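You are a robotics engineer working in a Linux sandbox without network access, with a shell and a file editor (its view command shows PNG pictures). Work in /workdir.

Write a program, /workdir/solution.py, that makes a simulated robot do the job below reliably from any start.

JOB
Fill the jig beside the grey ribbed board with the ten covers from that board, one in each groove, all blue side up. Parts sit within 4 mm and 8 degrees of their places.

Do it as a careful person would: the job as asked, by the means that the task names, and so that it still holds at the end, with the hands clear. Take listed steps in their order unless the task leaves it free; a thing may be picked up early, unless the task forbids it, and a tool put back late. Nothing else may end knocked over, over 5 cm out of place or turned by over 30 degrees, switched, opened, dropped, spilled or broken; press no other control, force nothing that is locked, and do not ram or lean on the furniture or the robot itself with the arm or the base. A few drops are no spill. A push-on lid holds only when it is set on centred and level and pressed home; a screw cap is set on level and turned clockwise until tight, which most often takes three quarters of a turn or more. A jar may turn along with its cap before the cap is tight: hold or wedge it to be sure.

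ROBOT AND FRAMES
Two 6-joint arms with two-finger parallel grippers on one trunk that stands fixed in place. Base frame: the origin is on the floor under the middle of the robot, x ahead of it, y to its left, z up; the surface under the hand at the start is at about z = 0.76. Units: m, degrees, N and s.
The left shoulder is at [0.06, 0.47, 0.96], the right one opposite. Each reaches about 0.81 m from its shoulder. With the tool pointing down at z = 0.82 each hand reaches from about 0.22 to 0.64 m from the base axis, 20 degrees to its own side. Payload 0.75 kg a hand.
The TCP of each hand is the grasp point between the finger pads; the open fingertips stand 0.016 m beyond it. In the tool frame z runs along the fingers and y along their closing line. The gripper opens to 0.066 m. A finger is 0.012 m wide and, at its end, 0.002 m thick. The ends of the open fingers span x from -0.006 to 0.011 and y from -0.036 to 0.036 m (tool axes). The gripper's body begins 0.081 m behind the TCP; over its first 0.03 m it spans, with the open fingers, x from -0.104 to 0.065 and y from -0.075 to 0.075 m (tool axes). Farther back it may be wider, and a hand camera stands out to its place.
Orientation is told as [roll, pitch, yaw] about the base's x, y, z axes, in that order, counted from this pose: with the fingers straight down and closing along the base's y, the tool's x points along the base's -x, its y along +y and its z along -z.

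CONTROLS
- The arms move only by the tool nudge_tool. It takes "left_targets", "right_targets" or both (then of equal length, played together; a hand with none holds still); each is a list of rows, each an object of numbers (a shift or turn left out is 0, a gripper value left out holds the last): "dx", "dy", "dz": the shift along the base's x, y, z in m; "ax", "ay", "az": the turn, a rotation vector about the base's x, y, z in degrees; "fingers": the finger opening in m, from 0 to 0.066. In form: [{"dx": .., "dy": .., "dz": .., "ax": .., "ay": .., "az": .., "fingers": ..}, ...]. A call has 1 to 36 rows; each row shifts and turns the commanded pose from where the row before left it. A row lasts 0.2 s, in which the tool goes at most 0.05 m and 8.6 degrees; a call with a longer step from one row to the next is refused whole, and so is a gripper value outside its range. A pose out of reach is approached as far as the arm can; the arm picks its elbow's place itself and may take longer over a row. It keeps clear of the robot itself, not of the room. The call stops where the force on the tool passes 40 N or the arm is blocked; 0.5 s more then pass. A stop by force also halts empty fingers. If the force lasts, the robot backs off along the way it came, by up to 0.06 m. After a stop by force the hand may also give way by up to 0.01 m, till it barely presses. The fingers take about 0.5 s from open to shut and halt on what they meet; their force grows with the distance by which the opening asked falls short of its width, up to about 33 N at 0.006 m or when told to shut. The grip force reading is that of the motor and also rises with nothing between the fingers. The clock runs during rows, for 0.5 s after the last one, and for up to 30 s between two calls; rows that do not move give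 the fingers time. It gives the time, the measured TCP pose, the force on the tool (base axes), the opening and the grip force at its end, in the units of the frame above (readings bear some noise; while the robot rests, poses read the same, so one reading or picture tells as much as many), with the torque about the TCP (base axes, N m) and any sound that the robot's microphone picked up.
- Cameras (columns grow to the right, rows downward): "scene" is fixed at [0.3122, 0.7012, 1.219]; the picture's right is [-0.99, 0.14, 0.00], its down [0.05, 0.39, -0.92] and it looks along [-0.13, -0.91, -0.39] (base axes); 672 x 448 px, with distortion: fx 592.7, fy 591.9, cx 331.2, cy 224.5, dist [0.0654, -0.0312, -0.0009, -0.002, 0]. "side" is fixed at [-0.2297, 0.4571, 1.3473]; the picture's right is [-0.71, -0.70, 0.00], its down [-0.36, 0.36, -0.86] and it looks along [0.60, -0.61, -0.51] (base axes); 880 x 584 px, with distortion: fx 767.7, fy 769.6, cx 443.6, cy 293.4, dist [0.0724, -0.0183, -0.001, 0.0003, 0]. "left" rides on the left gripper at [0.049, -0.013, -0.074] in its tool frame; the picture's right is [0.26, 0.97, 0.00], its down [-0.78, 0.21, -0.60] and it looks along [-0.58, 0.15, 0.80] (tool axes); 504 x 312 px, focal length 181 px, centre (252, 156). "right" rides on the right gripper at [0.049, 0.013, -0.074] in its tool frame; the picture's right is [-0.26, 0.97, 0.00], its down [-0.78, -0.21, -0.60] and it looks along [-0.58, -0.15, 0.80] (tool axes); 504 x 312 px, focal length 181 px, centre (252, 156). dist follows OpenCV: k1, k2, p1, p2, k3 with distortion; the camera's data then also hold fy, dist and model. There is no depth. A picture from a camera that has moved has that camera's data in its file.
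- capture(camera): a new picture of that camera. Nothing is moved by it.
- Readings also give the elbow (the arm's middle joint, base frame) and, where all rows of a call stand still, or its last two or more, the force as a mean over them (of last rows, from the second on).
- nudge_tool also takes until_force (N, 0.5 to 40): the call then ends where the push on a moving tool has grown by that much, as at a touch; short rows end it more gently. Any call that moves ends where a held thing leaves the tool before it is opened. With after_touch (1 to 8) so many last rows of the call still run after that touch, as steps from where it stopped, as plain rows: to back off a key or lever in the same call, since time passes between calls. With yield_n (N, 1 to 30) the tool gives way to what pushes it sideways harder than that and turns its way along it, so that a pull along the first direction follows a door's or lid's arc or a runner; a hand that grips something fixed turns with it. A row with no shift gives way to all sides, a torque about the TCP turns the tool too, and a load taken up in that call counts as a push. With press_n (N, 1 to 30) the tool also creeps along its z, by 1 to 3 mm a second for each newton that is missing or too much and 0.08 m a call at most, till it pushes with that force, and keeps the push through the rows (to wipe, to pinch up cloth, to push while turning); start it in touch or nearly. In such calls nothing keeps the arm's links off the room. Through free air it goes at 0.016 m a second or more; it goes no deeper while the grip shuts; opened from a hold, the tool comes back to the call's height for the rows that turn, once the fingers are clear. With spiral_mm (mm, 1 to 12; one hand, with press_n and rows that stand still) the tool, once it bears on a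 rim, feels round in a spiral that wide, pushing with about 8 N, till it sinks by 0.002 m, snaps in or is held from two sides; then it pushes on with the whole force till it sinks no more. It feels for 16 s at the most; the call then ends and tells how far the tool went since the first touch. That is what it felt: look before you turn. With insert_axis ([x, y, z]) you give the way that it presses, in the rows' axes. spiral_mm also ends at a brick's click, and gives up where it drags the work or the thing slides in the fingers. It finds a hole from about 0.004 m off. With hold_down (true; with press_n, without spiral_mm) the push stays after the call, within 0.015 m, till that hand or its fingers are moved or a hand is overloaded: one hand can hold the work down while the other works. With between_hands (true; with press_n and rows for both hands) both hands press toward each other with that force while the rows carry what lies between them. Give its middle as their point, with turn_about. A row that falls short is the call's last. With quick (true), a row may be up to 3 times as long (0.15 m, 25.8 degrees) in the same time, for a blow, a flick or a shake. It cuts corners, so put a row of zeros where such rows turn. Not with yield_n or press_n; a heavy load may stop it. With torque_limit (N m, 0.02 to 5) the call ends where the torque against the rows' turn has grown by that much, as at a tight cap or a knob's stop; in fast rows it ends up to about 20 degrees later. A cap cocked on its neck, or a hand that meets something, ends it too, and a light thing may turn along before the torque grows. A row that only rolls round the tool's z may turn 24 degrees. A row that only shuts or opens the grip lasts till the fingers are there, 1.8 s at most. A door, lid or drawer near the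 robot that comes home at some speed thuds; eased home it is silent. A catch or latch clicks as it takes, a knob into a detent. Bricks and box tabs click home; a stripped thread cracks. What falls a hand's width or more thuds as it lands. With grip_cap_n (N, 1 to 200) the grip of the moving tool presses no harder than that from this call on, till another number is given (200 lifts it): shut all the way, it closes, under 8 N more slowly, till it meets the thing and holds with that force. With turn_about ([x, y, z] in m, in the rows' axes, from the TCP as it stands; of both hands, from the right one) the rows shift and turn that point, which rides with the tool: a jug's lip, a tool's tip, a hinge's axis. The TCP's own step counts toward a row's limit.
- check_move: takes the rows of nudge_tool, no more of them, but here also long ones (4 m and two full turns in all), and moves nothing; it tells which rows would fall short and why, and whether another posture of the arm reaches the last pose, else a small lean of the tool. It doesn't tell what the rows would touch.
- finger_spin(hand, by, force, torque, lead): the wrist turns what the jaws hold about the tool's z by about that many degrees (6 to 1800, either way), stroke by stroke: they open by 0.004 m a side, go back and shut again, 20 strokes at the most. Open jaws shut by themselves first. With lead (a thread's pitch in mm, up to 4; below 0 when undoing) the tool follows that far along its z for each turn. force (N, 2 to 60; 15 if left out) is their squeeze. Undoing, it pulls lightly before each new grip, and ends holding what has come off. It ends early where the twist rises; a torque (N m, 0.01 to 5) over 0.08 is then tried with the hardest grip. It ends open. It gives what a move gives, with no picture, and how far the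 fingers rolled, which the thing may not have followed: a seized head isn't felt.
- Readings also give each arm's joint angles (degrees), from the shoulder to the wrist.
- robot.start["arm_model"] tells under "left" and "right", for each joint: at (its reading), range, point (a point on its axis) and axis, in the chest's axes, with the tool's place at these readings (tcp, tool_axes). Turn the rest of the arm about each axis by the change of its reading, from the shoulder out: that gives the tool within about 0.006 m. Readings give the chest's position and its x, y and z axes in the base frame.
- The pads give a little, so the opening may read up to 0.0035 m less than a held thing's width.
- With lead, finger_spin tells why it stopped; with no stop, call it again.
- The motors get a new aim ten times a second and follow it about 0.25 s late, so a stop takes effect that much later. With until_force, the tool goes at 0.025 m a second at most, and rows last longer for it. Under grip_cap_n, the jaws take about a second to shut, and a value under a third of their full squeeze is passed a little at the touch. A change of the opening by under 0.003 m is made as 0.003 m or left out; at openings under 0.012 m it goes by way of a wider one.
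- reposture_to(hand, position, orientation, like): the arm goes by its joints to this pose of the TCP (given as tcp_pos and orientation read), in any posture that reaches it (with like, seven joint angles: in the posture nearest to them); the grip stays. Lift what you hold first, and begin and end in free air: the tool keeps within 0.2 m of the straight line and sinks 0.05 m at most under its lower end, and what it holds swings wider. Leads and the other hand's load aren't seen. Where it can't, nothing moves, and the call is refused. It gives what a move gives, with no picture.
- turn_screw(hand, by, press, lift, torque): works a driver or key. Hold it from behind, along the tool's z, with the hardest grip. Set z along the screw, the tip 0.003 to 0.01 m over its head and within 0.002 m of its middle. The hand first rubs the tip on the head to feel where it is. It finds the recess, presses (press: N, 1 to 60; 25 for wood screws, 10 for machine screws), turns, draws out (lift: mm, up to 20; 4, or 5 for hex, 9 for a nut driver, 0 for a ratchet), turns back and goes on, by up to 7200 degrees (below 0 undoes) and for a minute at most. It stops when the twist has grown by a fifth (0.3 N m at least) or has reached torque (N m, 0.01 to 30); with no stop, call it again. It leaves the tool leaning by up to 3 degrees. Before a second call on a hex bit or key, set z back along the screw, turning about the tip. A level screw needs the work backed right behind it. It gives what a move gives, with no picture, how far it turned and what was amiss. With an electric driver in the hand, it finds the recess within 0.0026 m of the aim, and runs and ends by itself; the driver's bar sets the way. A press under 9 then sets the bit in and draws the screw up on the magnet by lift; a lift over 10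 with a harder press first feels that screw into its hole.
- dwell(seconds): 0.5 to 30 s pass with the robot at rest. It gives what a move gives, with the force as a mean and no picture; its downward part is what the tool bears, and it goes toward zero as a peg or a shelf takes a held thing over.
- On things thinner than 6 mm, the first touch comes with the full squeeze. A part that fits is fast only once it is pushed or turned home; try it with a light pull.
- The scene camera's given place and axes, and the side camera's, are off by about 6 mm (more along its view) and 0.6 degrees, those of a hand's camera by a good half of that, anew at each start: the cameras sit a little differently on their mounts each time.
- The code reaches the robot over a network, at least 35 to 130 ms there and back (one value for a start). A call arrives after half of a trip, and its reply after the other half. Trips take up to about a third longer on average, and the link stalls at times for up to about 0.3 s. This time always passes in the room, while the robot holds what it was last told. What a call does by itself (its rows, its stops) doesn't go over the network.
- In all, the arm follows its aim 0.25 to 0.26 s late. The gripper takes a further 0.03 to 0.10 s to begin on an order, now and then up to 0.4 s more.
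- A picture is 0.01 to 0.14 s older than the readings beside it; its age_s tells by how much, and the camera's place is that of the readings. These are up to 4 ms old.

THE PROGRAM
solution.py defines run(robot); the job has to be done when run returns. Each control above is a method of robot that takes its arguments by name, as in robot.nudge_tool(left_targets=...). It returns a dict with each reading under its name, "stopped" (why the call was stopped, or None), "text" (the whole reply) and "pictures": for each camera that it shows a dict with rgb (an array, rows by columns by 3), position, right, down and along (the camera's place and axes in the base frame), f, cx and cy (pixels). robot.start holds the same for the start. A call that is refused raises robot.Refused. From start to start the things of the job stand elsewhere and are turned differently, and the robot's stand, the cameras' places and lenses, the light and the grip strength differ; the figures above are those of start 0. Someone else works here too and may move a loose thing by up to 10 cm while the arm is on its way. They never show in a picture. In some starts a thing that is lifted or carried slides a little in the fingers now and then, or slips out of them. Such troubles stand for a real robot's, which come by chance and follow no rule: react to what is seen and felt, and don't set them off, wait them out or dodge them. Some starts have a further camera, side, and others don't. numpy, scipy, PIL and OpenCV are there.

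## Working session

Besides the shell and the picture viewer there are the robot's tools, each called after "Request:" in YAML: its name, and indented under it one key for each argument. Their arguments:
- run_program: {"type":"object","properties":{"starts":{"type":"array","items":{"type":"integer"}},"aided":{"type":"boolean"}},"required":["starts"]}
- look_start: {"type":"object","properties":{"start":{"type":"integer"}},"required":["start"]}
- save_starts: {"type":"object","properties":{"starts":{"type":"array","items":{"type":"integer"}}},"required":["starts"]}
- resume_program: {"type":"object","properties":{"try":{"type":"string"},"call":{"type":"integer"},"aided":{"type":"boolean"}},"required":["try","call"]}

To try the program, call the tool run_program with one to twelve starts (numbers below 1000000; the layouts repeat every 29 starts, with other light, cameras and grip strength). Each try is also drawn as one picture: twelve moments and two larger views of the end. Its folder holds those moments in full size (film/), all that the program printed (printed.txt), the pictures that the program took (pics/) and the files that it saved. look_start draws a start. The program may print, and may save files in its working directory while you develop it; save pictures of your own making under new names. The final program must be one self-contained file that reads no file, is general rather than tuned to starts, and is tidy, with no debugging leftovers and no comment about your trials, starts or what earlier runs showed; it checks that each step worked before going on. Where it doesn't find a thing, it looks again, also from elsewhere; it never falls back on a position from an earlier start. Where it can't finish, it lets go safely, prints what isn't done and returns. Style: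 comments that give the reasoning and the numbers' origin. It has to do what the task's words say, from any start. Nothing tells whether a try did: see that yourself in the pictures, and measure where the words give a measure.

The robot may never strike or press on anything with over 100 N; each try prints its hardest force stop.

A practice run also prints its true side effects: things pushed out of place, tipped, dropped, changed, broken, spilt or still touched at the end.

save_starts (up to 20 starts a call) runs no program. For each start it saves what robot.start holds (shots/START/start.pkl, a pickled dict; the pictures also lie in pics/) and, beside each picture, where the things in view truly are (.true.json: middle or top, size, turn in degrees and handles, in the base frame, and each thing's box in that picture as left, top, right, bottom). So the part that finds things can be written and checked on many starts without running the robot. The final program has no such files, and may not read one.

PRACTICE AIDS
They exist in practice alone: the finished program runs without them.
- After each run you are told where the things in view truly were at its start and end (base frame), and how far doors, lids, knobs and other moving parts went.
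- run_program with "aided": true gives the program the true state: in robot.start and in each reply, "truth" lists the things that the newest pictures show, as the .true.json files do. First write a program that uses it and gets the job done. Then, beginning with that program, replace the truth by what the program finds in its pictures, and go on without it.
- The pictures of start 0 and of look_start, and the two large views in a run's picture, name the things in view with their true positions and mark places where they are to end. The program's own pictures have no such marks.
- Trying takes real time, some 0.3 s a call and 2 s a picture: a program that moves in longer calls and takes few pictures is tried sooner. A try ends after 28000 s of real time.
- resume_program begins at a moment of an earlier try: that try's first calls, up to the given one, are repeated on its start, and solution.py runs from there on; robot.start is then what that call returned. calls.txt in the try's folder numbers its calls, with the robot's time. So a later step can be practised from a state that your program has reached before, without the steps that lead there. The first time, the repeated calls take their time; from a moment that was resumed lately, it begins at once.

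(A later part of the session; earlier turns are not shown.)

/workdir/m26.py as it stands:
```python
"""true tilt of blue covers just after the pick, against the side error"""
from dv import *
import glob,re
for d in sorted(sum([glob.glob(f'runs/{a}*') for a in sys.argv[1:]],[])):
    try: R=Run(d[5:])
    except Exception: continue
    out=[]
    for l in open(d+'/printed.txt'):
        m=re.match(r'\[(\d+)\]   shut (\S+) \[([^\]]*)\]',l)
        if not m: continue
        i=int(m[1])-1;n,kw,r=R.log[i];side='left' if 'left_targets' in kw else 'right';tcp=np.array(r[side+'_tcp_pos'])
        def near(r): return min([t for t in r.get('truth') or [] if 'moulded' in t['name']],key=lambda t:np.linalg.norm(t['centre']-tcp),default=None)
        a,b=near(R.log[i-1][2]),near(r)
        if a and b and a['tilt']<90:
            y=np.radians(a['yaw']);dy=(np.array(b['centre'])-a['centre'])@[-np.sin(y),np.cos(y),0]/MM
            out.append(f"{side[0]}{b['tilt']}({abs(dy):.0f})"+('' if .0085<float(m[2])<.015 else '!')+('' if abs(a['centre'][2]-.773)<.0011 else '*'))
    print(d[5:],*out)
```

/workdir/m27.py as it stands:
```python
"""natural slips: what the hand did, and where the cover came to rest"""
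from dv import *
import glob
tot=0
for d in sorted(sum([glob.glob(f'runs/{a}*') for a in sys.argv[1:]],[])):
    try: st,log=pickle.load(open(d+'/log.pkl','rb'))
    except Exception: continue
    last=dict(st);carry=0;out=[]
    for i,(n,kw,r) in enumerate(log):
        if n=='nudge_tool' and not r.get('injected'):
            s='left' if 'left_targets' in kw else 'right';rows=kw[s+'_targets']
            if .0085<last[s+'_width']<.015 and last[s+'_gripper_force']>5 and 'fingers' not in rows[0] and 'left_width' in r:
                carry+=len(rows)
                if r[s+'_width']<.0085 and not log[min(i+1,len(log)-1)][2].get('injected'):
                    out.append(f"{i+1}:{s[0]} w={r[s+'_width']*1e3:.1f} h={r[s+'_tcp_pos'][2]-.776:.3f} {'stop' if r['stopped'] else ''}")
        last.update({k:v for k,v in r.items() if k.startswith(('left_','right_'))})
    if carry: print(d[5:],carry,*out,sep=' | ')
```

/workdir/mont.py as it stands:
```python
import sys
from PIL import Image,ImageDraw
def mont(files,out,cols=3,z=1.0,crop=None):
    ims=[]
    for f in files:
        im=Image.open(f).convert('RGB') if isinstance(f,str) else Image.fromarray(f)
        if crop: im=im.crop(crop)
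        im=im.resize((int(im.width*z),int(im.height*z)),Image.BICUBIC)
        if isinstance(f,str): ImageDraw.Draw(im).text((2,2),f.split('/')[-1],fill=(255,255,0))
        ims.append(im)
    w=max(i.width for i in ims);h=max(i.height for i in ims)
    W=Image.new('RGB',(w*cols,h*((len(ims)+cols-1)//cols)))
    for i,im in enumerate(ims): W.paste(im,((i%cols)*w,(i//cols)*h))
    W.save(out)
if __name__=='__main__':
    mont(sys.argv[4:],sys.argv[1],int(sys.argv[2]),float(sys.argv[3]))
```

```bash
cd /workdir; cat src/40_arm.py
```

```text
# ---------------------------------------------------------------------------
# Moving. Poses are those of the tip frame: tool axes, midway between the
# ends of the fingers.
# ---------------------------------------------------------------------------

TIP = shift(3 * MM, 0, 16 * MM)
FINGERS_DOWN = np.diag([-1.0, 1.0, -1.0, 1.0])
JOINTS = [0, 1, 3, 4, 5, 6]   # the third of the seven that are read never moves
WRIST = 0.216                 # from the wrist's centre to the fingertips
EASY_REACH = 0.55             # shoulder to wrist; beyond it the hand comes to rest less exactly
PLAN_REACH = 0.588
FULL_REACH = 0.598            # the elbow is straight at 0.606
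TRAVEL_HEIGHT = 0.80          # the tallest thing near the work, a hand roller, ends at 0.785
OPEN = 0.066
GRIP_FORCE = 10               # N; a cover weighs a few grams, and one that slips from a hard grip is flung far

# Friction lets each joint rest anywhere in a band round its command. The bands' middles and
# half widths were measured; the shoulder's is worth 20 mm at the fingertips. So every exact
# move ends with a run-up, which brings each joint to a known edge of its band.
BAND_MIDDLE = np.array([0.0, 1.3, 0.22, 0.0, -0.05, 0.0]) * DEG
BAND_HALF = np.array([0.15, 1.05, 0.25, 0.1, 0.1, 0.15]) * DEG
RUN_UP = np.array([1.0, -4.0, -2.2, 1.2, 1.2, 1.2]) * DEG   # from about 25 mm above
EASE = 0.7                    # of half a band; more would set the joint moving back


class Setback(Exception):
    """A step didn't work out; the scene has to be looked at anew."""


class Arm:
    """One arm, its gripper and its camera."""

    def __init__(self, robot, side):
        self.robot, self.side = robot, side
        model = robot.start["arm_model"][side]
        chest = frame(np.array(robot.start["chest axes"]).T, robot.start["chest position"])
        self.zero = np.radians(model["at"])[JOINTS]
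        self.limits = np.radians(model["range"])[JOINTS]
        self.points = apply(chest, np.array(model["point"])[JOINTS])
        self.axes = unit(np.array(model["axis"])[JOINTS] @ chest[:3, :3].T)
        self.home = chest @ frame(np.array(model["tool_axes"]).T, model["tcp"]) @ TIP
        self.shoulder = self.points[1]
        self.outward = np.sign(self.shoulder[1])

        # The hand truly is tilted by some degrees about its tips and some millimetres higher or
        # lower than it reads. Both are learned from the level tops of the board and the jig.
        self.tilt, self.lift = np.eye(4), 0.0
        self.doubt, self.levelled_at = np.array([6 * MM, 3 * DEG]), np.eye(4)
        self.middle = {"down": BAND_MIDDLE.copy(), "level": BAND_MIDDLE.copy()}
        self.held = None   # the Cover in the fingers, in the tip frame
        self.read(robot.start)
        self.aim = self.q.copy()

        shot = robot.start["pictures"][side]
        camera = frame(np.array([shot["right"], shot["down"], shot["along"]]).T, shot["position"])
        self.gain = white_balance(shot["rgb"])
        self.mount = calibrate_mount(shot, inv(self.tip) @ camera, self.gain, self.width)

    # Kinematics

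    def forward(self, q):
        """The tip's pose as it reads at joint angles q, and its Jacobian."""
        T, points, axes = np.eye(4), [], []
        for point, axis, angle in zip(self.points, self.axes, q - self.zero):
            points.append(apply(T, point))
            axes.append(T[:3, :3] @ axis)
            step = pose(turn=axis * angle)
            step[:3, 3] = point - step[:3, :3] @ point
            T = T @ step
        T = T @ self.home
        return T, np.vstack([np.cross(axes, T[:3, 3] - np.array(points)).T, np.transpose(axes)])

    def true_pose(self, q):
        T = self.forward(q)[0]
        return frame(self.tilt[:3, :3] @ T[:3, :3], T[:3, 3] + [0, 0, self.lift])

    @property
    def tip(self):
        return self.true_pose(self.q)

    def as_read(self, T):
        return frame(self.tilt[:3, :3].T @ T[:3, :3], T[:3, 3] - [0, 0, self.lift])

    def solve(self, target, q):
        """The joint angles near q for a true pose, or None."""
        target = self.as_read(target)
        for _ in range(60):
            T, J = self.forward(q)
            miss = gap(T, target)
            if np.abs(miss).max() < 1e-6:
                return q
            step = np.linalg.solve(J.T @ J + 1e-6 * np.eye(6), J.T @ miss)
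            q = q + step * min(1, 0.4 / np.abs(step).max())
        return None

    def wrist(self, tips):
        """From the shoulder to the wrist, for one pose or a stack of them."""
        return tips[..., :3, 3] - WRIST * tips[..., :3, 2] @ self.tilt[:3, :3] - self.shoulder

    def effort(self, tips, reach=PLAN_REACH):
        """How awkward poses with the fingers down are, counted like degrees of lean; inf if out of reach."""
        wrist = self.wrist(tips)
        stretch = np.linalg.norm(wrist, axis=-1)
        # The last joint can't point the tool's -x back at the shoulder.
        turnable = np.sum(unit(wrist[..., :2]) * unit(tips[..., :2, 0]), -1) < np.cos(22 * DEG)
        # The gripper's body stands out toward -x, and tall things stand at the back of the bench.
        overhang = tips[..., 0, :] @ [-0.107, 0, -0.11, 1] - 0.55
        effort = (0.02 * (stretch - 0.3) + 0.4 * (stretch - EASY_REACH).clip(0) + 0.3 * overhang.clip(0)) / MM
        return np.where(turnable & (stretch < reach), effort, np.inf)

    def posture(self, target):
        """Joint angles for a pose with the fingers down, or level and toward the other arm; or None."""
        wrist = self.wrist(target)
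        if np.linalg.norm(wrist) > FULL_REACH:
            return None
        waist = -self.outward * np.arctan2(wrist[1], wrist[0])
        if target[2, 2] < -0.5:
            guess = [waist, 0.5, 1.4, 0, 1.2, waist + self.outward * heading(target @ FINGERS_DOWN)]
        else:
            guess = [waist, 0.5, 2.3, 2.2, 1.4, -1.3 if target[0, 0] < 0 else 1.85]
        q = self.solve(target, np.array(guess))
        if q is None:
            return None
        q = (q + np.pi) % (2 * np.pi) - np.pi
        inside = (q > self.limits[:, 0] + 5 * DEG) & (q < self.limits[:, 1] - 5 * DEG)
        return q if inside.all() else None

    # Readings and pictures

    def read(self, reply):
        """Joint angles and pose are both rounded; together they give the joints more finely."""
        def reading(name):
            return reply[f"{self.side}_{name}"]

        turn = Rotation.from_euler("xyz", reading("orientation"), degrees=True).as_matrix()
        tip = frame(turn @ FINGERS_DOWN[:3, :3], reading("tcp_pos")) @ TIP
        q = np.radians(reading("joint angles"))[JOINTS]
        T, J = self.forward(q)
        weight = 1 / np.repeat([1e-4, 8e-4], 3)
        A = np.vstack([J * weight[:, None], np.eye(6) / 5e-4])
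        self.q = q + np.linalg.lstsq(A, np.r_[gap(T, tip) * weight, np.zeros(6)], rcond=None)[0]
        self.width = reading("width")

    def look(self):
        shot = self.robot.capture(camera=self.side)["pictures"][self.side]
        # The errors drift with the posture, so doubt comes back as the hand moves on.
        moved = min(np.linalg.norm(gap(self.levelled_at, self.tip) / np.repeat([0.15, 60 * DEG], 3)), 1)
        doubt = np.hypot(self.doubt, moved * np.array([2.5 * MM, 2 * DEG]))
        picture = Picture(shot, self.tip, self.mount, self.gain, self.width, doubt)
        trace(picture)  # DEV
        return picture

    def level(self, picture, fit, height):
        """Correct the hand's pose so that a fitted top is level and at its known height."""
        turn = spin(*np.cross(fit.pose[:3, 2], [0, 0, 1]))
        pivot = shift(*picture.tip[:3, 3])
        change = pivot @ turn @ inv(pivot)
        rise = height - (change @ fit.pose)[2, 3]
        self.tilt, self.lift = turn @ self.tilt, self.lift + rise
        self.doubt = picture.doubt = np.array([fit.doubt[2], fit.doubt[3:5].max()])
        self.levelled_at = picture.tip = self.tip
        note("   level", fit.count, round(fit.share, 2), "turn", gap(np.eye(4), turn)[3:5] / DEG, "rise", round(rise / MM, 1), "tilt", gap(np.eye(4), self.tilt)[3:5] / DEG, "lift", round(self.lift / MM, 1), "doubt", picture.doubt / [MM, DEG])  # DEV
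        return shift(z=rise) @ change @ fit.pose

    # Motion

    def take_over(self):
        """Rows count from the commanded pose, which can't be read; so set it, such that the arm stays put."""
        self.aim = self.q - self.bands(self.q)
        tcp = self.forward(self.aim)[0] @ inv(TIP)
        angles = Rotation.from_matrix((tcp @ FINGERS_DOWN)[:3, :3]).as_euler("xyz", degrees=True)
        try:
            self.read(self.robot.reposture_to(hand=self.side, position=tcp[:3, 3].tolist(), orientation=angles.tolist(),
                                              like=np.insert(np.degrees(self.aim), 2, 0).tolist()))
        except self.robot.Refused as refusal:
            print(f"The {self.side} arm's command is taken to be where it stands: {refusal}")

    def rows_to(self, aim):
        """Rows of at most 30 mm and 7 degrees that command the joints evenly to these angles."""
        for count in itertools.count(1 + int(np.abs(aim - self.aim).max() / (7 * DEG))):
            poses = [self.forward(q)[0] @ inv(TIP) for q in np.linspace(self.aim, aim, count + 1)]
            steps = np.array([gap(a, b) for a, b in zip(poses, poses[1:])]) / np.repeat([1, DEG], 3)
            if (np.linalg.norm(steps.reshape(-1, 2, 3), axis=-1) < [30 * MM, 7]).all():
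                self.aim = aim.copy()
                return [dict(zip(("dx", "dy", "dz", "ax", "ay", "az"), step)) for step in steps.tolist()]

    def play(self, aims, width=None):
        """Command the joints through these angles. Whatever cuts that short is a setback."""
        rows = [row for aim in aims for row in self.rows_to(aim)]
        if width is not None:
            rows[0]["fingers"] = width
        for first in range(0, len(rows), 36):
            try:
                reply = self.robot.nudge_tool(**{f"{self.side}_targets": rows[first:first + 36]}, grip_cap_n=GRIP_FORCE)
            except self.robot.Refused as refusal:
                raise Setback(f"a move of the {self.side} arm was refused: {refusal}") from None
            self.read(reply)
            if self.held:
                self.check_hold()
            if reply["stopped"] or "out of reach" in reply["text"]:
                raise Setback(f"the {self.side} arm fell short: {reply['stopped'] or 'out of reach'}")

    def grips_cover(self):
        """A cover is 13 mm wide and 61 to 63 mm long, and the pads give by up to 3.5 mm."""
        return 8.5 * MM < self.width < 15 * MM or 54 * MM < self.width < 64 * MM

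    def check_hold(self):
        """A cover that slips may also roll on edge between the fingers, and is then still held by its faces."""
        if self.width < 1.2 * MM:
            self.held = None
            raise Setback(f"the {self.side} hand has lost its cover")
        if not (self.grips_cover() or self.held.on_edge):
            self.held.on_edge = True
            self.held.pose = self.held.pose @ shift(z=-8 * MM)   # it now stands out by up to that much more
            raise Setback(f"the cover has rolled on edge in the {self.side} hand")

    def set_fingers(self, width):
        self.play([self.aim] * 3, width)

    def bands(self, q):
        return self.middle["down" if self.forward(q)[0][2, 2] < -0.5 else "level"]

    def line(self, start, goal):
        """Joint angles from start to goal that keep the fingertips on a straight line."""
        ends = self.true_pose(start)[:3, 3], self.true_pose(goal)[:3, 3]
        count = 1 + int(max(np.linalg.norm(ends[1] - ends[0]) / (55 * MM), np.abs(goal - start).max() / (12 * DEG)))
        path = []
        for s in np.linspace(0, 1, count + 1)[1:]:
            q = start + (goal - start) * s
            on_line = self.solve(frame(self.true_pose(q)[:3, :3], ends[0] + (ends[1] - ends[0]) * s), q)
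            path.append(q if on_line is None or np.abs(on_line - q).max() > 40 * DEG else on_line)
        return path

    def shifted(self, q, vector):
        """Joint angles with the hand shifted from where it is at q; q itself if that is out of reach."""
        moved = self.solve(shift(*vector) @ self.true_pose(q), q)
        return q if moved is None else moved

    def leading(self, path):
        """Commands for a path of joint angles: each joint is led by half its band, the way it moves."""
        leads = [np.tanh((b - a) / (0.1 * DEG)) * BAND_HALF for a, b in zip(path, path[1:])]
        return [q - self.bands(q) + lead for q, lead in zip(path, leads[:1] + leads)]

    def move_by(self, vector):
        """Straight toward the work or away from it, which a run-up is not."""
        commands = self.leading([self.q] + [self.shifted(self.q, s * np.array(vector)) for s in (0.3, 0.7, 1)])
        self.play(commands + commands[-1:])

    def travel(self, target):
        """The joint angles that carry the hand over the bench to above a pose, and the posture there."""
        goal = self.posture(target)
        if goal is None:
            raise Setback(f"a pose is out of the {self.side} arm's reach")
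        start, end = (self.shifted(q, [0, 0, max(TRAVEL_HEIGHT - self.true_pose(q)[2, 3], 0) + 15 * MM])
                      for q in (self.q, goal))
        return [start] + self.line(start, end), goal

    def pass_through(self, target, width=None):
        self.play(self.leading([self.q] + self.travel(target)[0]), width)

    def go(self, target, width=None):
        """To a pose, within some millimetres."""
        path, goal = self.travel(target)
        self.run_up(goal, width, before=path)

    def run_up(self, q, width=None, before=(), back=None, learn=0.7):
        """Bring every joint to q from a known side: from above, or straight from back metres behind.
        Then ease the commands toward the bands' middles, since a joint at the edge of its band creeps on."""
        start = RUN_UP if back is None else self.shifted(q, -back * self.true_pose(q)[:3, 2]) - q
        middle = self.bands(q)
        aim = q - middle - np.sign(start) * BAND_HALF
        steps = [aim + start * s for s in (1, 0.75, 0.55, 0.4, 0.27, 0.16, 0.07, 0, 0)]
        self.play([*self.leading([self.q, *before, q + start]), *steps, aim + np.sign(start) * EASE * BAND_HALF], width)
        note("     band", self.side, (self.q - q) / DEG * 10, middle / DEG * 10)  # DEV
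        middle += learn * (self.q - q).clip(-DEG, DEG)
        middle[:] = middle.clip(BAND_MIDDLE - 1.5 * DEG, BAND_MIDDLE + 1.5 * DEG)

    def reach(self, target):
        """The joint angles for a pose close by."""
        goal = self.solve(target, self.q)
        if goal is None:
            raise Setback(f"a pose is out of the {self.side} arm's reach")
        return goal

    def settle(self, target, tolerance, width=None, back=None):
        """To a pose close by; tells whether it got within a tolerance along the tool's axes. The joints
        stick and slip by about 0.7 mm each time, so the run-up is repeated till the readings are right."""
        goal, middle, short = self.reach(target), self.bands(self.q).copy(), []
        for attempt in range(12):
            self.run_up(goal, width, back=back, learn=0.4)
            miss = apply(inv(target), self.tip[:3, 3])
            note("   settle", attempt, miss / MM)  # DEV
            if (np.abs(miss) < np.array(tolerance) * (1 + attempt / 10)).all():
                return True
            short.append(-miss[2])
            if attempt >= 2 and min(short[-3:]) > 1.2 * MM and short[-1] > 0.75 * short[-3]:
                break   # something is in the way
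        self.bands(self.q)[:] = middle
        return False

    def press(self, height):
        """Come straight down on something by aiming for a height beyond it; 4 mm too far give 5 to 25 N."""
        self.move_by([0, 0, height - self.tip[2, 3]])
```

```bash
cd /workdir; python3 m27.py 029; python3 m26.py 029; python3 m25.py 029
```

```text
029_start14 | 1329 | 84:r w=0.0 h=0.070 stop | 260:r w=0.0 h=0.027 stop | 365:r w=0.0 h=0.083 stop | 388:r w=0.0 h=0.040 stop | 454:r w=4.3 h=0.024 stop
029_start16 | 2023 | 18:l w=0.0 h=0.053 stop | 187:r w=0.0 h=0.059 stop | 403:r w=0.0 h=0.054 stop | 774:r w=0.0 h=0.056 stop | 975:r w=0.0 h=0.048 stop
029_start42 | 1688 | 86:r w=0.0 h=0.087 stop | 176:r w=3.2 h=0.023 stop | 307:r w=0.0 h=0.056 stop | 1399:l w=0.0 h=0.079 stop | 1566:l w=4.1 h=0.041  | 1638:r w=0.0 h=0.032 stop
029_start14 r0(0) r1(0) r0(0) r1(0) r1(1) r0(0) r22(0) r2(0)* l0(1) l0(0) l1(1) r6(1)* r7(2)* r3(0)* r6(1)* r6(0)*
029_start16 l1(1) l91(3)!* l1(1) r1(0) l1(1) r0(0) l0(1) r3(0)* r1(0)* r0(4)!* r10(0)* l2(1) r6(0)* l0(0) r16(1)* r4(0)* r0(0)* r1(1)* r90(0)!* r25(2)* r11(0)* r14(1)*
029_start42 r0(0) r0(0) r1(1) r1(1) r0(2) l1(0) l1(0) r1(0) r51(1)!* r91(0)!* l0(0) r2(0)* r2(0)* r11(1)* r1(1)* r2(0)* r2(0)* r90(1)!* r55(2)!* r0(1)!* l16(2)!* r0(1)
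029_start14 L 8.7/8 9.3/8 7.6/7  R 6.1/6 7.3/6 7.6/7 7.7/8 8.2/7 7.5/7 7.2/7
029_start16 L 4.9/6 7.8/5  R 7.5/3 7.7/5N 6.9/7 8.1/7 8.0/7 7.3/6 7.3/7
029_start42 L  R 6.8/7 8.4/8 7.9/9 6.6/6 7.0/6[166]
24 bias -0.8083333333333277 1.1919580063445567
3 1 own bad 0 own gone 0 neighbour 0.0 of 0
5 2 own bad 0 own gone 0 neighbour 1.0 of 2
6 6 own bad 1 own gone 0 neighbour 0.0 of 4
7 10 own bad 0 own gone 0 neighbour 0.0 of 9
8 4 own bad 0 own gone 0 neighbour 0.0 of 4
9 1 own bad 0 own gone 0 neighbour 0.0 of 1
y 0.0 14 own bad 1 neighbour 0.0
y 0.5 3 own bad 0 neighbour 0.0
y 1.0 4 own bad 0 neighbour 1.0
y 1.5 2 own bad 0 neighbour 0.0
y 2.0 1 own bad 0 neighbour 0.0
```

```bash
cd /workdir; ls runs | tail -8; ls runs/029_start16; grep -n "" runs/029_start16/printed.txt | awk -F: '$1>0' | grep -v "band\|settle\|level" | tail -n 150 | cut -c1-220
```

```text
027_start14
028_start12
028_start16
028_start20
028_start3
029_start14
029_start16
029_start42
calls.txt
film
film.png
log.pkl
pics
printed.txt
solution.py
6629:
6630:
6631:
6632:
6633:
6634:
6635:
6636:
6637:
6638:
6639:
6640:
6641:
6642:
6643:
6644:
6645:
6646:
6647:
6648:
6649:
6650:
6651:
6652:
6653:
6654:
6655:
6656:
6657:
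6658:
6659:
6660:
6661:
6662:
6663:
6664:
6665:
6666:
6667:
6668:
6669:
6670:
6671:
6672:
6673:
6674:
6675:
6676:
6677:
6678:
6679:
6680:
6681:
6682:
6683:
6684:
6685:
6686:
6687:
6688:
6689:
6690:
6691:
6692:
6693:
6694:
6695:
6696:
6697:
6698:
6699:
6700:
6701:
6702:
6703:
6704:
6705:
6706:
6707:
6708:
6709:
6710:
6711:
6712:
6713:
6714:
6715:
6716:
6717:
6718:
6719:
6720:
6721:
6722:
6723:
6724:
6725:
6726:
6727:
6728:
6729:
6730:
6731:
6732:
6733:
6734:
6735:
6736:
6737:
6738:
6739:
6740:
6741:
6742:
6743:
6744:
6745:
6746:
6747:
6748:
6749:
6750:
6751:
6752:
6753:
6754:
6755:
6756:
6757:
6758:
6759:
6760:
6761:
6762:
6763:
6764:
6765:
6766:
6767:
6768:
6769:
6770:
6771:
6772:
6773:
6774:
6775:
6776:
6777:
6778:
```

```bash
cd /workdir; cat tj.py; cat th.py; cat pv.py; cat dv.py; python3 tj.py 029_start16 | tail -40
```

```text
"""tj.py RUN [a b]: every change in the true covers near the jig (jig frame: x y z yaw tilt)"""
from dv import *
R=Run(sys.argv[1]);a,b=map(int,sys.argv[2:4] or (0,9999));jig=None;last=None
for i,(n,kw,r) in enumerate([(0,0,R.st)]+R.log):
    tr=r.get('truth') or []
    J=[t for t in tr if 'number eight' in t['name']]
    if not J: continue
    jig=pose((*J[0]['centre'][:2],JIG_TOP),(0,0,J[0]['yaw']*DEG))
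    C=sorted([(*np.round(apply(inv(jig),t['centre'])/MM).astype(int).tolist(),int((t['yaw']-J[0]['yaw']+90)%180-90),int(t['tilt'])) for t in tr if 'moulded' in t['name']],key=lambda c:c[1])
    C=[c for c in C if abs(c[0])<70 and abs(c[1])<120 and c[2]<12]
    if C!=last and a<=i<=b and (len(sys.argv)>4 or n=='capture'): print(i,n[:3] if n else '',J[0]['centre'][:2],J[0]['yaw'],*[str(c).replace(' ','') for c in C]);last=C
"""th.py RUN a b: the held cover's truth next to the readings"""
from dv import *
R=Run(sys.argv[1]);last=dict(R.st)
for i,(n,kw,r) in enumerate(R.log):
    last.update({k:v for k,v in r.items() if k.startswith(('left_','right_'))})
    if not int(sys.argv[2])<=i+1<=int(sys.argv[3]): continue
    side='left' if 'left_targets' in kw or 'left' in (kw.get('hand'),kw.get('camera')) else 'right'
    tcp=np.array(last[side+'_tcp_pos']);C=[t for t in r.get('truth') or [] if 'moulded' in t['name']]
    t=min(C,key=lambda t:np.linalg.norm(t['centre']-tcp),default=None)
    rows=kw.get(side+'_targets',[])
    print(i+1,n[:7],side[0],len(rows),rows[0].get('fingers','') if rows else '',r.get('t'),tcp*1e3,last[side+'_orientation'],last[side+'_width'],last[side+'_gripper_force'],t and (np.array(t['centre'])*1e3-tcp*1e3,t['yaw'],t['tilt']),(r.get('stopped') or '')[:60])
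"""pv.py RUN n1 n2 ... : montage of the program's pictures (1-based)."""
import sys,pickle,cv2,numpy as np
from mont import mont
run=sys.argv[1]; st,log=pickle.load(open(f'runs/{run}/log.pkl','rb'))
P=[cv2.imdecode(r['pictures'][kw['camera']]['rgb'],1) for n,kw,r in log if n=='capture']
z=float(sys.argv[2]); ims=[]
for a in sys.argv[3:]:
    im=P[int(a)-1].copy(); cv2.putText(im,a,(3,14),0,.5,(255,255,0),1); ims.append(im)
mont(ims,'v/pv.png',cols=min(len(ims),max(1,int(1600/(504*z)))),z=z)
"""offline helpers on top of the current sources"""
import pickle,sys
for _f in ('10_geom','30_vision','40_arm','50_job'): exec(open(f'/workdir/src/{_f}.py').read())
from mont import mont
np.set_printoptions(precision=2,suppress=True,linewidth=200)
QUIET=[True]
def note(*a):
    if not QUIET[0]: print(*a)
def trace(p): pass
class Run:
    def __init__(s,name):
        s.st,s.log=pickle.load(open(f'/workdir/runs/{name}/log.pkl','rb'))
        s.caps=[i for i,(n,kw,r) in enumerate(s.log) if n=='capture']
        s.gain={k:white_balance(s.st['pictures'][k]['rgb']) for k in ('left','right')}
    def width(s,i,side):
        for n,kw,r in s.log[i::-1]:
            if side+'_width' in r: return r[side+'_width']
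        return s.st[side+'_width']
    def pic(s,k):
        i=s.caps[k-1];n,kw,r=s.log[i];side=kw['camera'];c=dict(r['pictures'][side]);c['rgb']=cv2.imdecode(c['rgb'],1);z=r['state']
        p=Picture(c,z['tip'],z['mount'],s.gain[side],s.width(i,side),z['doubt']);p.truth=r.get('truth');p.side=side;p.raw=c['rgb'];return p
def draw(pic,os,z=3,crop=None):
    im=cv2.resize(getattr(pic,'raw',pic.rgb.astype(np.uint8)),None,fx=z,fy=z,interpolation=cv2.INTER_CUBIC)
    for o in os:
        for p in o['u']: cv2.circle(im,tuple(((p+.5)*z).clip(-1e4,1e4).astype(int).tolist()),1,(255,0,255),-1)
        for p,r in zip(o['tgt'],o['r']): cv2.circle(im,tuple(((p+.5)*z).astype(int).tolist()),1,(255,255,0) if abs(r)<.7 else (255,0,0),-1)
    if crop: im=im[crop[1]*z:crop[3]*z,crop[0]*z:crop[2]*z]
    return im
def cls(p):
    c=p.classes;return (c[...,:1]*128+c[...,1:2]*[-128,30,-128]+c[...,2:3]*[-128,-60,127]+c[...,3:]*[127,0,-128]).astype(np.uint8)
U=np.repeat([MM,DEG],3)
320 cap [0.351, -0.101] -175.0 (0,-66,0,-1,0) (1,-51,0,0,0) (1,23,7,0,7) (0,37,0,-1,0) (-1,52,0,0,0) (-1,67,0,0,0)
323 cap [0.351, -0.101] -175.0 (0,-66,0,-1,0) (1,-51,0,0,0) (1,23,0,0,0) (0,37,0,-1,0) (-1,52,0,0,0) (-1,67,0,0,0)
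337 cap [0.351, -0.101] -175.0 (65,-76,11,83,7) (0,-66,0,-1,0) (1,-51,0,0,0) (1,23,0,0,0) (0,37,0,-1,0) (-1,52,0,0,0) (-1,67,0,0,0)
346 cap [0.351, -0.101] -175.0 (64,-76,-14,83,0) (0,-66,0,-1,0) (1,-51,0,0,0) (1,23,0,0,0) (0,37,0,-1,0) (-1,52,0,0,0) (-1,67,0,0,0)
350 cap [0.351, -0.101] -175.0 (66,-75,8,83,16) (0,-66,0,-1,0) (1,-51,0,0,0) (1,23,0,0,0) (0,37,0,-1,0) (-1,52,0,0,0) (-1,67,0,0,0)
353 cap [0.351, -0.101] -175.0 (0,-66,0,-1,0) (1,-51,0,0,0) (1,23,0,0,0) (0,37,0,-1,0) (-1,52,0,0,0) (-1,67,0,0,0)
355 cap [0.351, -0.101] -175.0 (0,-66,0,-1,0) (1,-51,0,0,0) (1,7,7,0,20) (1,23,0,0,0) (0,37,0,-1,0) (-1,52,0,0,0) (-1,67,0,0,0)
358 cap [0.351, -0.101] -175.0 (0,-66,0,-1,0) (1,-51,0,0,0) (-1,7,0,-1,0) (1,23,0,0,0) (0,37,0,-1,0) (-1,52,0,0,0) (-1,67,0,0,0)
386 cap [0.351, -0.101] -175.0 (0,-66,0,-1,0) (1,-51,0,0,0) (69,-19,11,83,6) (-1,7,0,-1,0) (1,23,0,0,0) (0,37,0,-1,0) (-1,52,0,0,0) (-1,67,0,0,0)
388 cap [0.351, -0.101] -175.0 (0,-66,0,-1,0) (1,-51,0,0,0) (68,-48,11,83,6) (-1,7,0,-1,0) (1,23,0,0,0) (0,37,0,-1,0) (-1,52,0,0,0) (-1,67,0,0,0)
393 cap [0.351, -0.101] -175.0 (0,-66,0,-1,0) (1,-51,0,0,0) (69,-49,-14,83,0) (-1,7,0,-1,0) (1,23,0,0,0) (0,37,0,-1,0) (-1,52,0,0,0) (-1,67,0,0,0)
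397 cap [0.351, -0.101] -175.0 (0,-66,0,-1,0) (1,-51,0,0,0) (-1,7,0,-1,0) (1,23,0,0,0) (0,37,0,-1,0) (-1,52,0,0,0) (-1,67,0,0,0)
410 cap [0.351, -0.101] -175.0 (0,-66,0,-1,0) (1,-51,0,0,0) (-2,-49,5,-33,0) (-1,7,0,-1,0) (1,23,0,0,0) (0,37,0,-1,0) (-1,52,0,0,0) (-1,67,0,0,0)
427 cap [0.351, -0.101] -175.0 (0,-66,0,-1,0) (1,-51,0,0,0) (-1,7,0,-1,0) (1,23,0,0,0) (0,37,0,-1,0) (-1,52,0,0,0) (-1,67,0,0,0)
436 cap [0.351, -0.101] -175.0 (0,-66,0,-1,0) (1,-51,0,0,0) (68,-50,-14,82,0) (-1,7,0,-1,0) (1,23,0,0,0) (0,37,0,-1,0) (-1,52,0,0,0) (-1,67,0,0,0)
463 cap [0.351, -0.101] -175.0 (0,-66,0,-1,0) (1,-51,0,0,0) (68,-49,9,82,1) (-1,7,0,-1,0) (1,23,0,0,0) (0,37,0,-1,0) (-1,52,0,0,0) (-1,67,0,0,0)
466 cap [0.351, -0.101] -175.0 (0,-66,0,-1,0) (1,-51,0,0,0) (-1,7,0,-1,0) (1,23,0,0,0) (0,37,0,-1,0) (-1,52,0,0,0) (-1,67,0,0,0)
468 cap [0.351, -0.101] -175.0 (0,-66,0,-1,0) (1,-51,0,0,0) (0,-7,6,0,2) (-1,7,0,-1,0) (1,23,0,0,0) (0,37,0,-1,0) (-1,52,0,0,0) (-1,67,0,0,0)
471 cap [0.351, -0.101] -175.0 (0,-66,0,-1,0) (1,-51,0,0,0) (0,-7,0,0,0) (-1,7,0,-1,0) (1,23,0,0,0) (0,37,0,-1,0) (-1,52,0,0,0) (-1,67,0,0,0)
513 cap [0.351, -0.101] -175.0 (0,-66,0,-1,0) (1,-51,0,0,0) (63,-48,-14,82,180) (0,-7,0,0,0) (-1,7,0,-1,0) (1,23,0,0,0) (0,37,0,-1,0) (-1,52,0,0,0) (-1,67,0,0,0)
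548 cap [0.351, -0.101] -175.0 (0,-66,0,-1,0) (63,-53,-14,81,180) (1,-51,0,0,0) (0,-7,0,0,0) (-1,7,0,-1,0) (1,23,0,0,0) (0,37,0,-1,0) (-1,52,0,0,0) (-1,67,0,0,0)
564 cap [0.351, -0.101] -175.0 (0,-66,0,-1,0) (62,-51,-14,81,180) (1,-51,0,0,0) (0,-7,0,0,0) (-1,7,0,-1,0) (1,23,0,0,0) (0,37,0,-1,0) (-1,52,0,0,0) (-1,67,0,0,0)
759 cap [0.351, -0.101] -175.0 (61,-108,11,83,5) (0,-66,0,-1,0) (62,-51,-14,81,180) (1,-51,0,0,0) (0,-7,0,0,0) (-1,7,0,-1,0) (1,23,0,0,0) (0,37,0,-1,0) (-1,52,0,0,0) (-1,67,0,0,0)
764 cap [0.351, -0.101] -175.0 (62,-110,-14,83,0) (0,-66,0,-1,0) (62,-51,-14,81,180) (1,-51,0,0,0) (0,-7,0,0,0) (-1,7,0,-1,0) (1,23,0,0,0) (0,37,0,-1,0) (-1,52,0,0,0) (-1,67,0,0,0)
773 cap [0.351, -0.101] -175.0 (61,-108,9,83,24) (0,-66,0,-1,0) (62,-51,-14,81,180) (1,-51,0,0,0) (0,-7,0,0,0) (-1,7,0,-1,0) (1,23,0,0,0) (0,37,0,-1,0) (-1,52,0,0,0) (-1,67,0,0,0)
782 cap [0.351, -0.101] -175.0 (63,-92,-13,-34,13) (0,-66,0,-1,0) (62,-51,-14,81,180) (1,-51,0,0,0) (0,-7,0,0,0) (-1,7,0,-1,0) (1,23,0,0,0) (0,37,0,-1,0) (-1,52,0,0,0) (-1,67,0,0,0)
836 cap [0.351, -0.101] -175.0 (64,-90,7,-34,12) (0,-66,0,-1,0) (1,-51,0,0,0) (63,-50,-14,81,180) (0,-7,0,0,0) (-1,7,0,-1,0) (1,23,0,0,0) (0,37,0,-1,0) (-1,52,0,0,0) (-1,67,0,0,0)
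838 cap [0.351, -0.101] -175.0 (0,-66,0,-1,0) (1,-51,0,0,0) (63,-50,-14,81,180) (0,-7,0,0,0) (-1,7,0,-1,0) (1,23,0,0,0) (0,37,0,-1,0) (-1,52,0,0,0) (-1,67,0,0,0)
841 cap [0.351, -0.101] -175.0 (0,-66,0,-1,0) (1,-51,0,0,0) (63,-50,-14,81,180) (0,-22,6,-1,12) (0,-7,0,0,0) (-1,7,0,-1,0) (1,23,0,0,0) (0,37,0,-1,0) (-1,52,0,0,0) (-1,67,0,0,0)
843 cap [0.351, -0.101] -175.0 (0,-66,0,-1,0) (1,-51,0,0,0) (63,-50,-14,81,180) (-1,-21,7,-1,12) (0,-7,0,0,0) (-1,7,0,-1,0) (1,23,0,0,0) (0,37,0,-1,0) (-1,52,0,0,0) (-1,67,0,0,0)
846 cap [0.351, -0.101] -175.0 (0,-66,0,-1,0) (1,-51,0,0,0) (63,-50,-14,81,180) (0,-22,0,0,0) (0,-7,0,0,0) (-1,7,0,-1,0) (1,23,0,0,0) (0,37,0,-1,0) (-1,52,0,0,0) (-1,67,0,0,0)
920 cap [0.351, -0.101] -175.0 (0,-66,0,-1,0) (63,-52,8,81,178) (1,-51,0,0,0) (0,-22,0,0,0) (0,-7,0,0,0) (-1,7,0,-1,0) (1,23,0,0,0) (0,37,0,-1,0) (-1,52,0,0,0) (-1,67,0,0,0)
923 cap [0.351, -0.101] -175.0 (0,-66,0,-1,0) (1,-51,0,0,0) (0,-22,0,0,0) (0,-7,0,0,0) (-1,7,0,-1,0) (1,23,0,0,0) (0,37,0,-1,0) (-1,52,0,0,0) (-1,67,0,0,0)
944 cap [0.351, -0.101] -175.0 (64,-109,6,82,11) (0,-66,0,-1,0) (1,-51,0,0,0) (0,-22,0,0,0) (0,-7,0,0,0) (-1,7,0,-1,0) (1,23,0,0,0) (0,37,0,-1,0) (-1,52,0,0,0) (-1,67,0,0,0)
950 cap [0.351, -0.101] -175.0 (63,-108,-14,83,0) (0,-66,0,-1,0) (1,-51,0,0,0) (0,-22,0,0,0) (0,-7,0,0,0) (-1,7,0,-1,0) (1,23,0,0,0) (0,37,0,-1,0) (-1,52,0,0,0) (-1,67,0,0,0)
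973 cap [0.351, -0.101] -175.0 (63,-106,7,83,14) (0,-66,0,-1,0) (1,-51,0,0,0) (0,-22,0,0,0) (0,-7,0,0,0) (-1,7,0,-1,0) (1,23,0,0,0) (0,37,0,-1,0) (-1,52,0,0,0) (-1,67,0,0,0)
982 cap [0.351, -0.101] -175.0 (0,-66,0,-1,0) (1,-52,0,0,0) (-1,-39,1,0,166) (0,-22,0,0,0) (0,-7,0,0,0) (-1,7,0,-1,0) (1,23,0,0,0) (0,37,0,-1,0) (-1,52,0,0,0) (-1,67,0,0,0)
1007 cap [0.351, -0.101] -175.0 (0,-66,0,-1,0) (0,-52,0,0,0) (-2,-39,1,0,166) (0,-22,0,0,0) (0,-7,0,0,0) (-1,7,0,-1,0) (1,23,0,0,0) (0,37,0,-1,0) (-1,52,0,0,0) (-1,67,0,0,0)
1026 cap [0.351, -0.101] -175.0 (0,-66,0,-1,0) (-1,-51,0,0,0) (-2,-38,1,0,167) (-1,-22,0,0,0) (0,-7,0,0,0) (-1,8,0,-1,0) (1,23,0,0,0) (0,37,0,-1,0) (-1,52,0,0,0) (-1,67,0,0,0)
1041 cap [0.351, -0.101] -175.0 (0,-67,0,0,0) (-3,-53,0,0,0) (-2,-36,1,0,166) (-1,-22,0,0,0) (0,-8,0,0,0) (-1,7,0,-1,0) (1,21,0,0,0) (0,36,0,-1,0) (-1,51,0,-1,0) (-1,66,0,-1,0)
```

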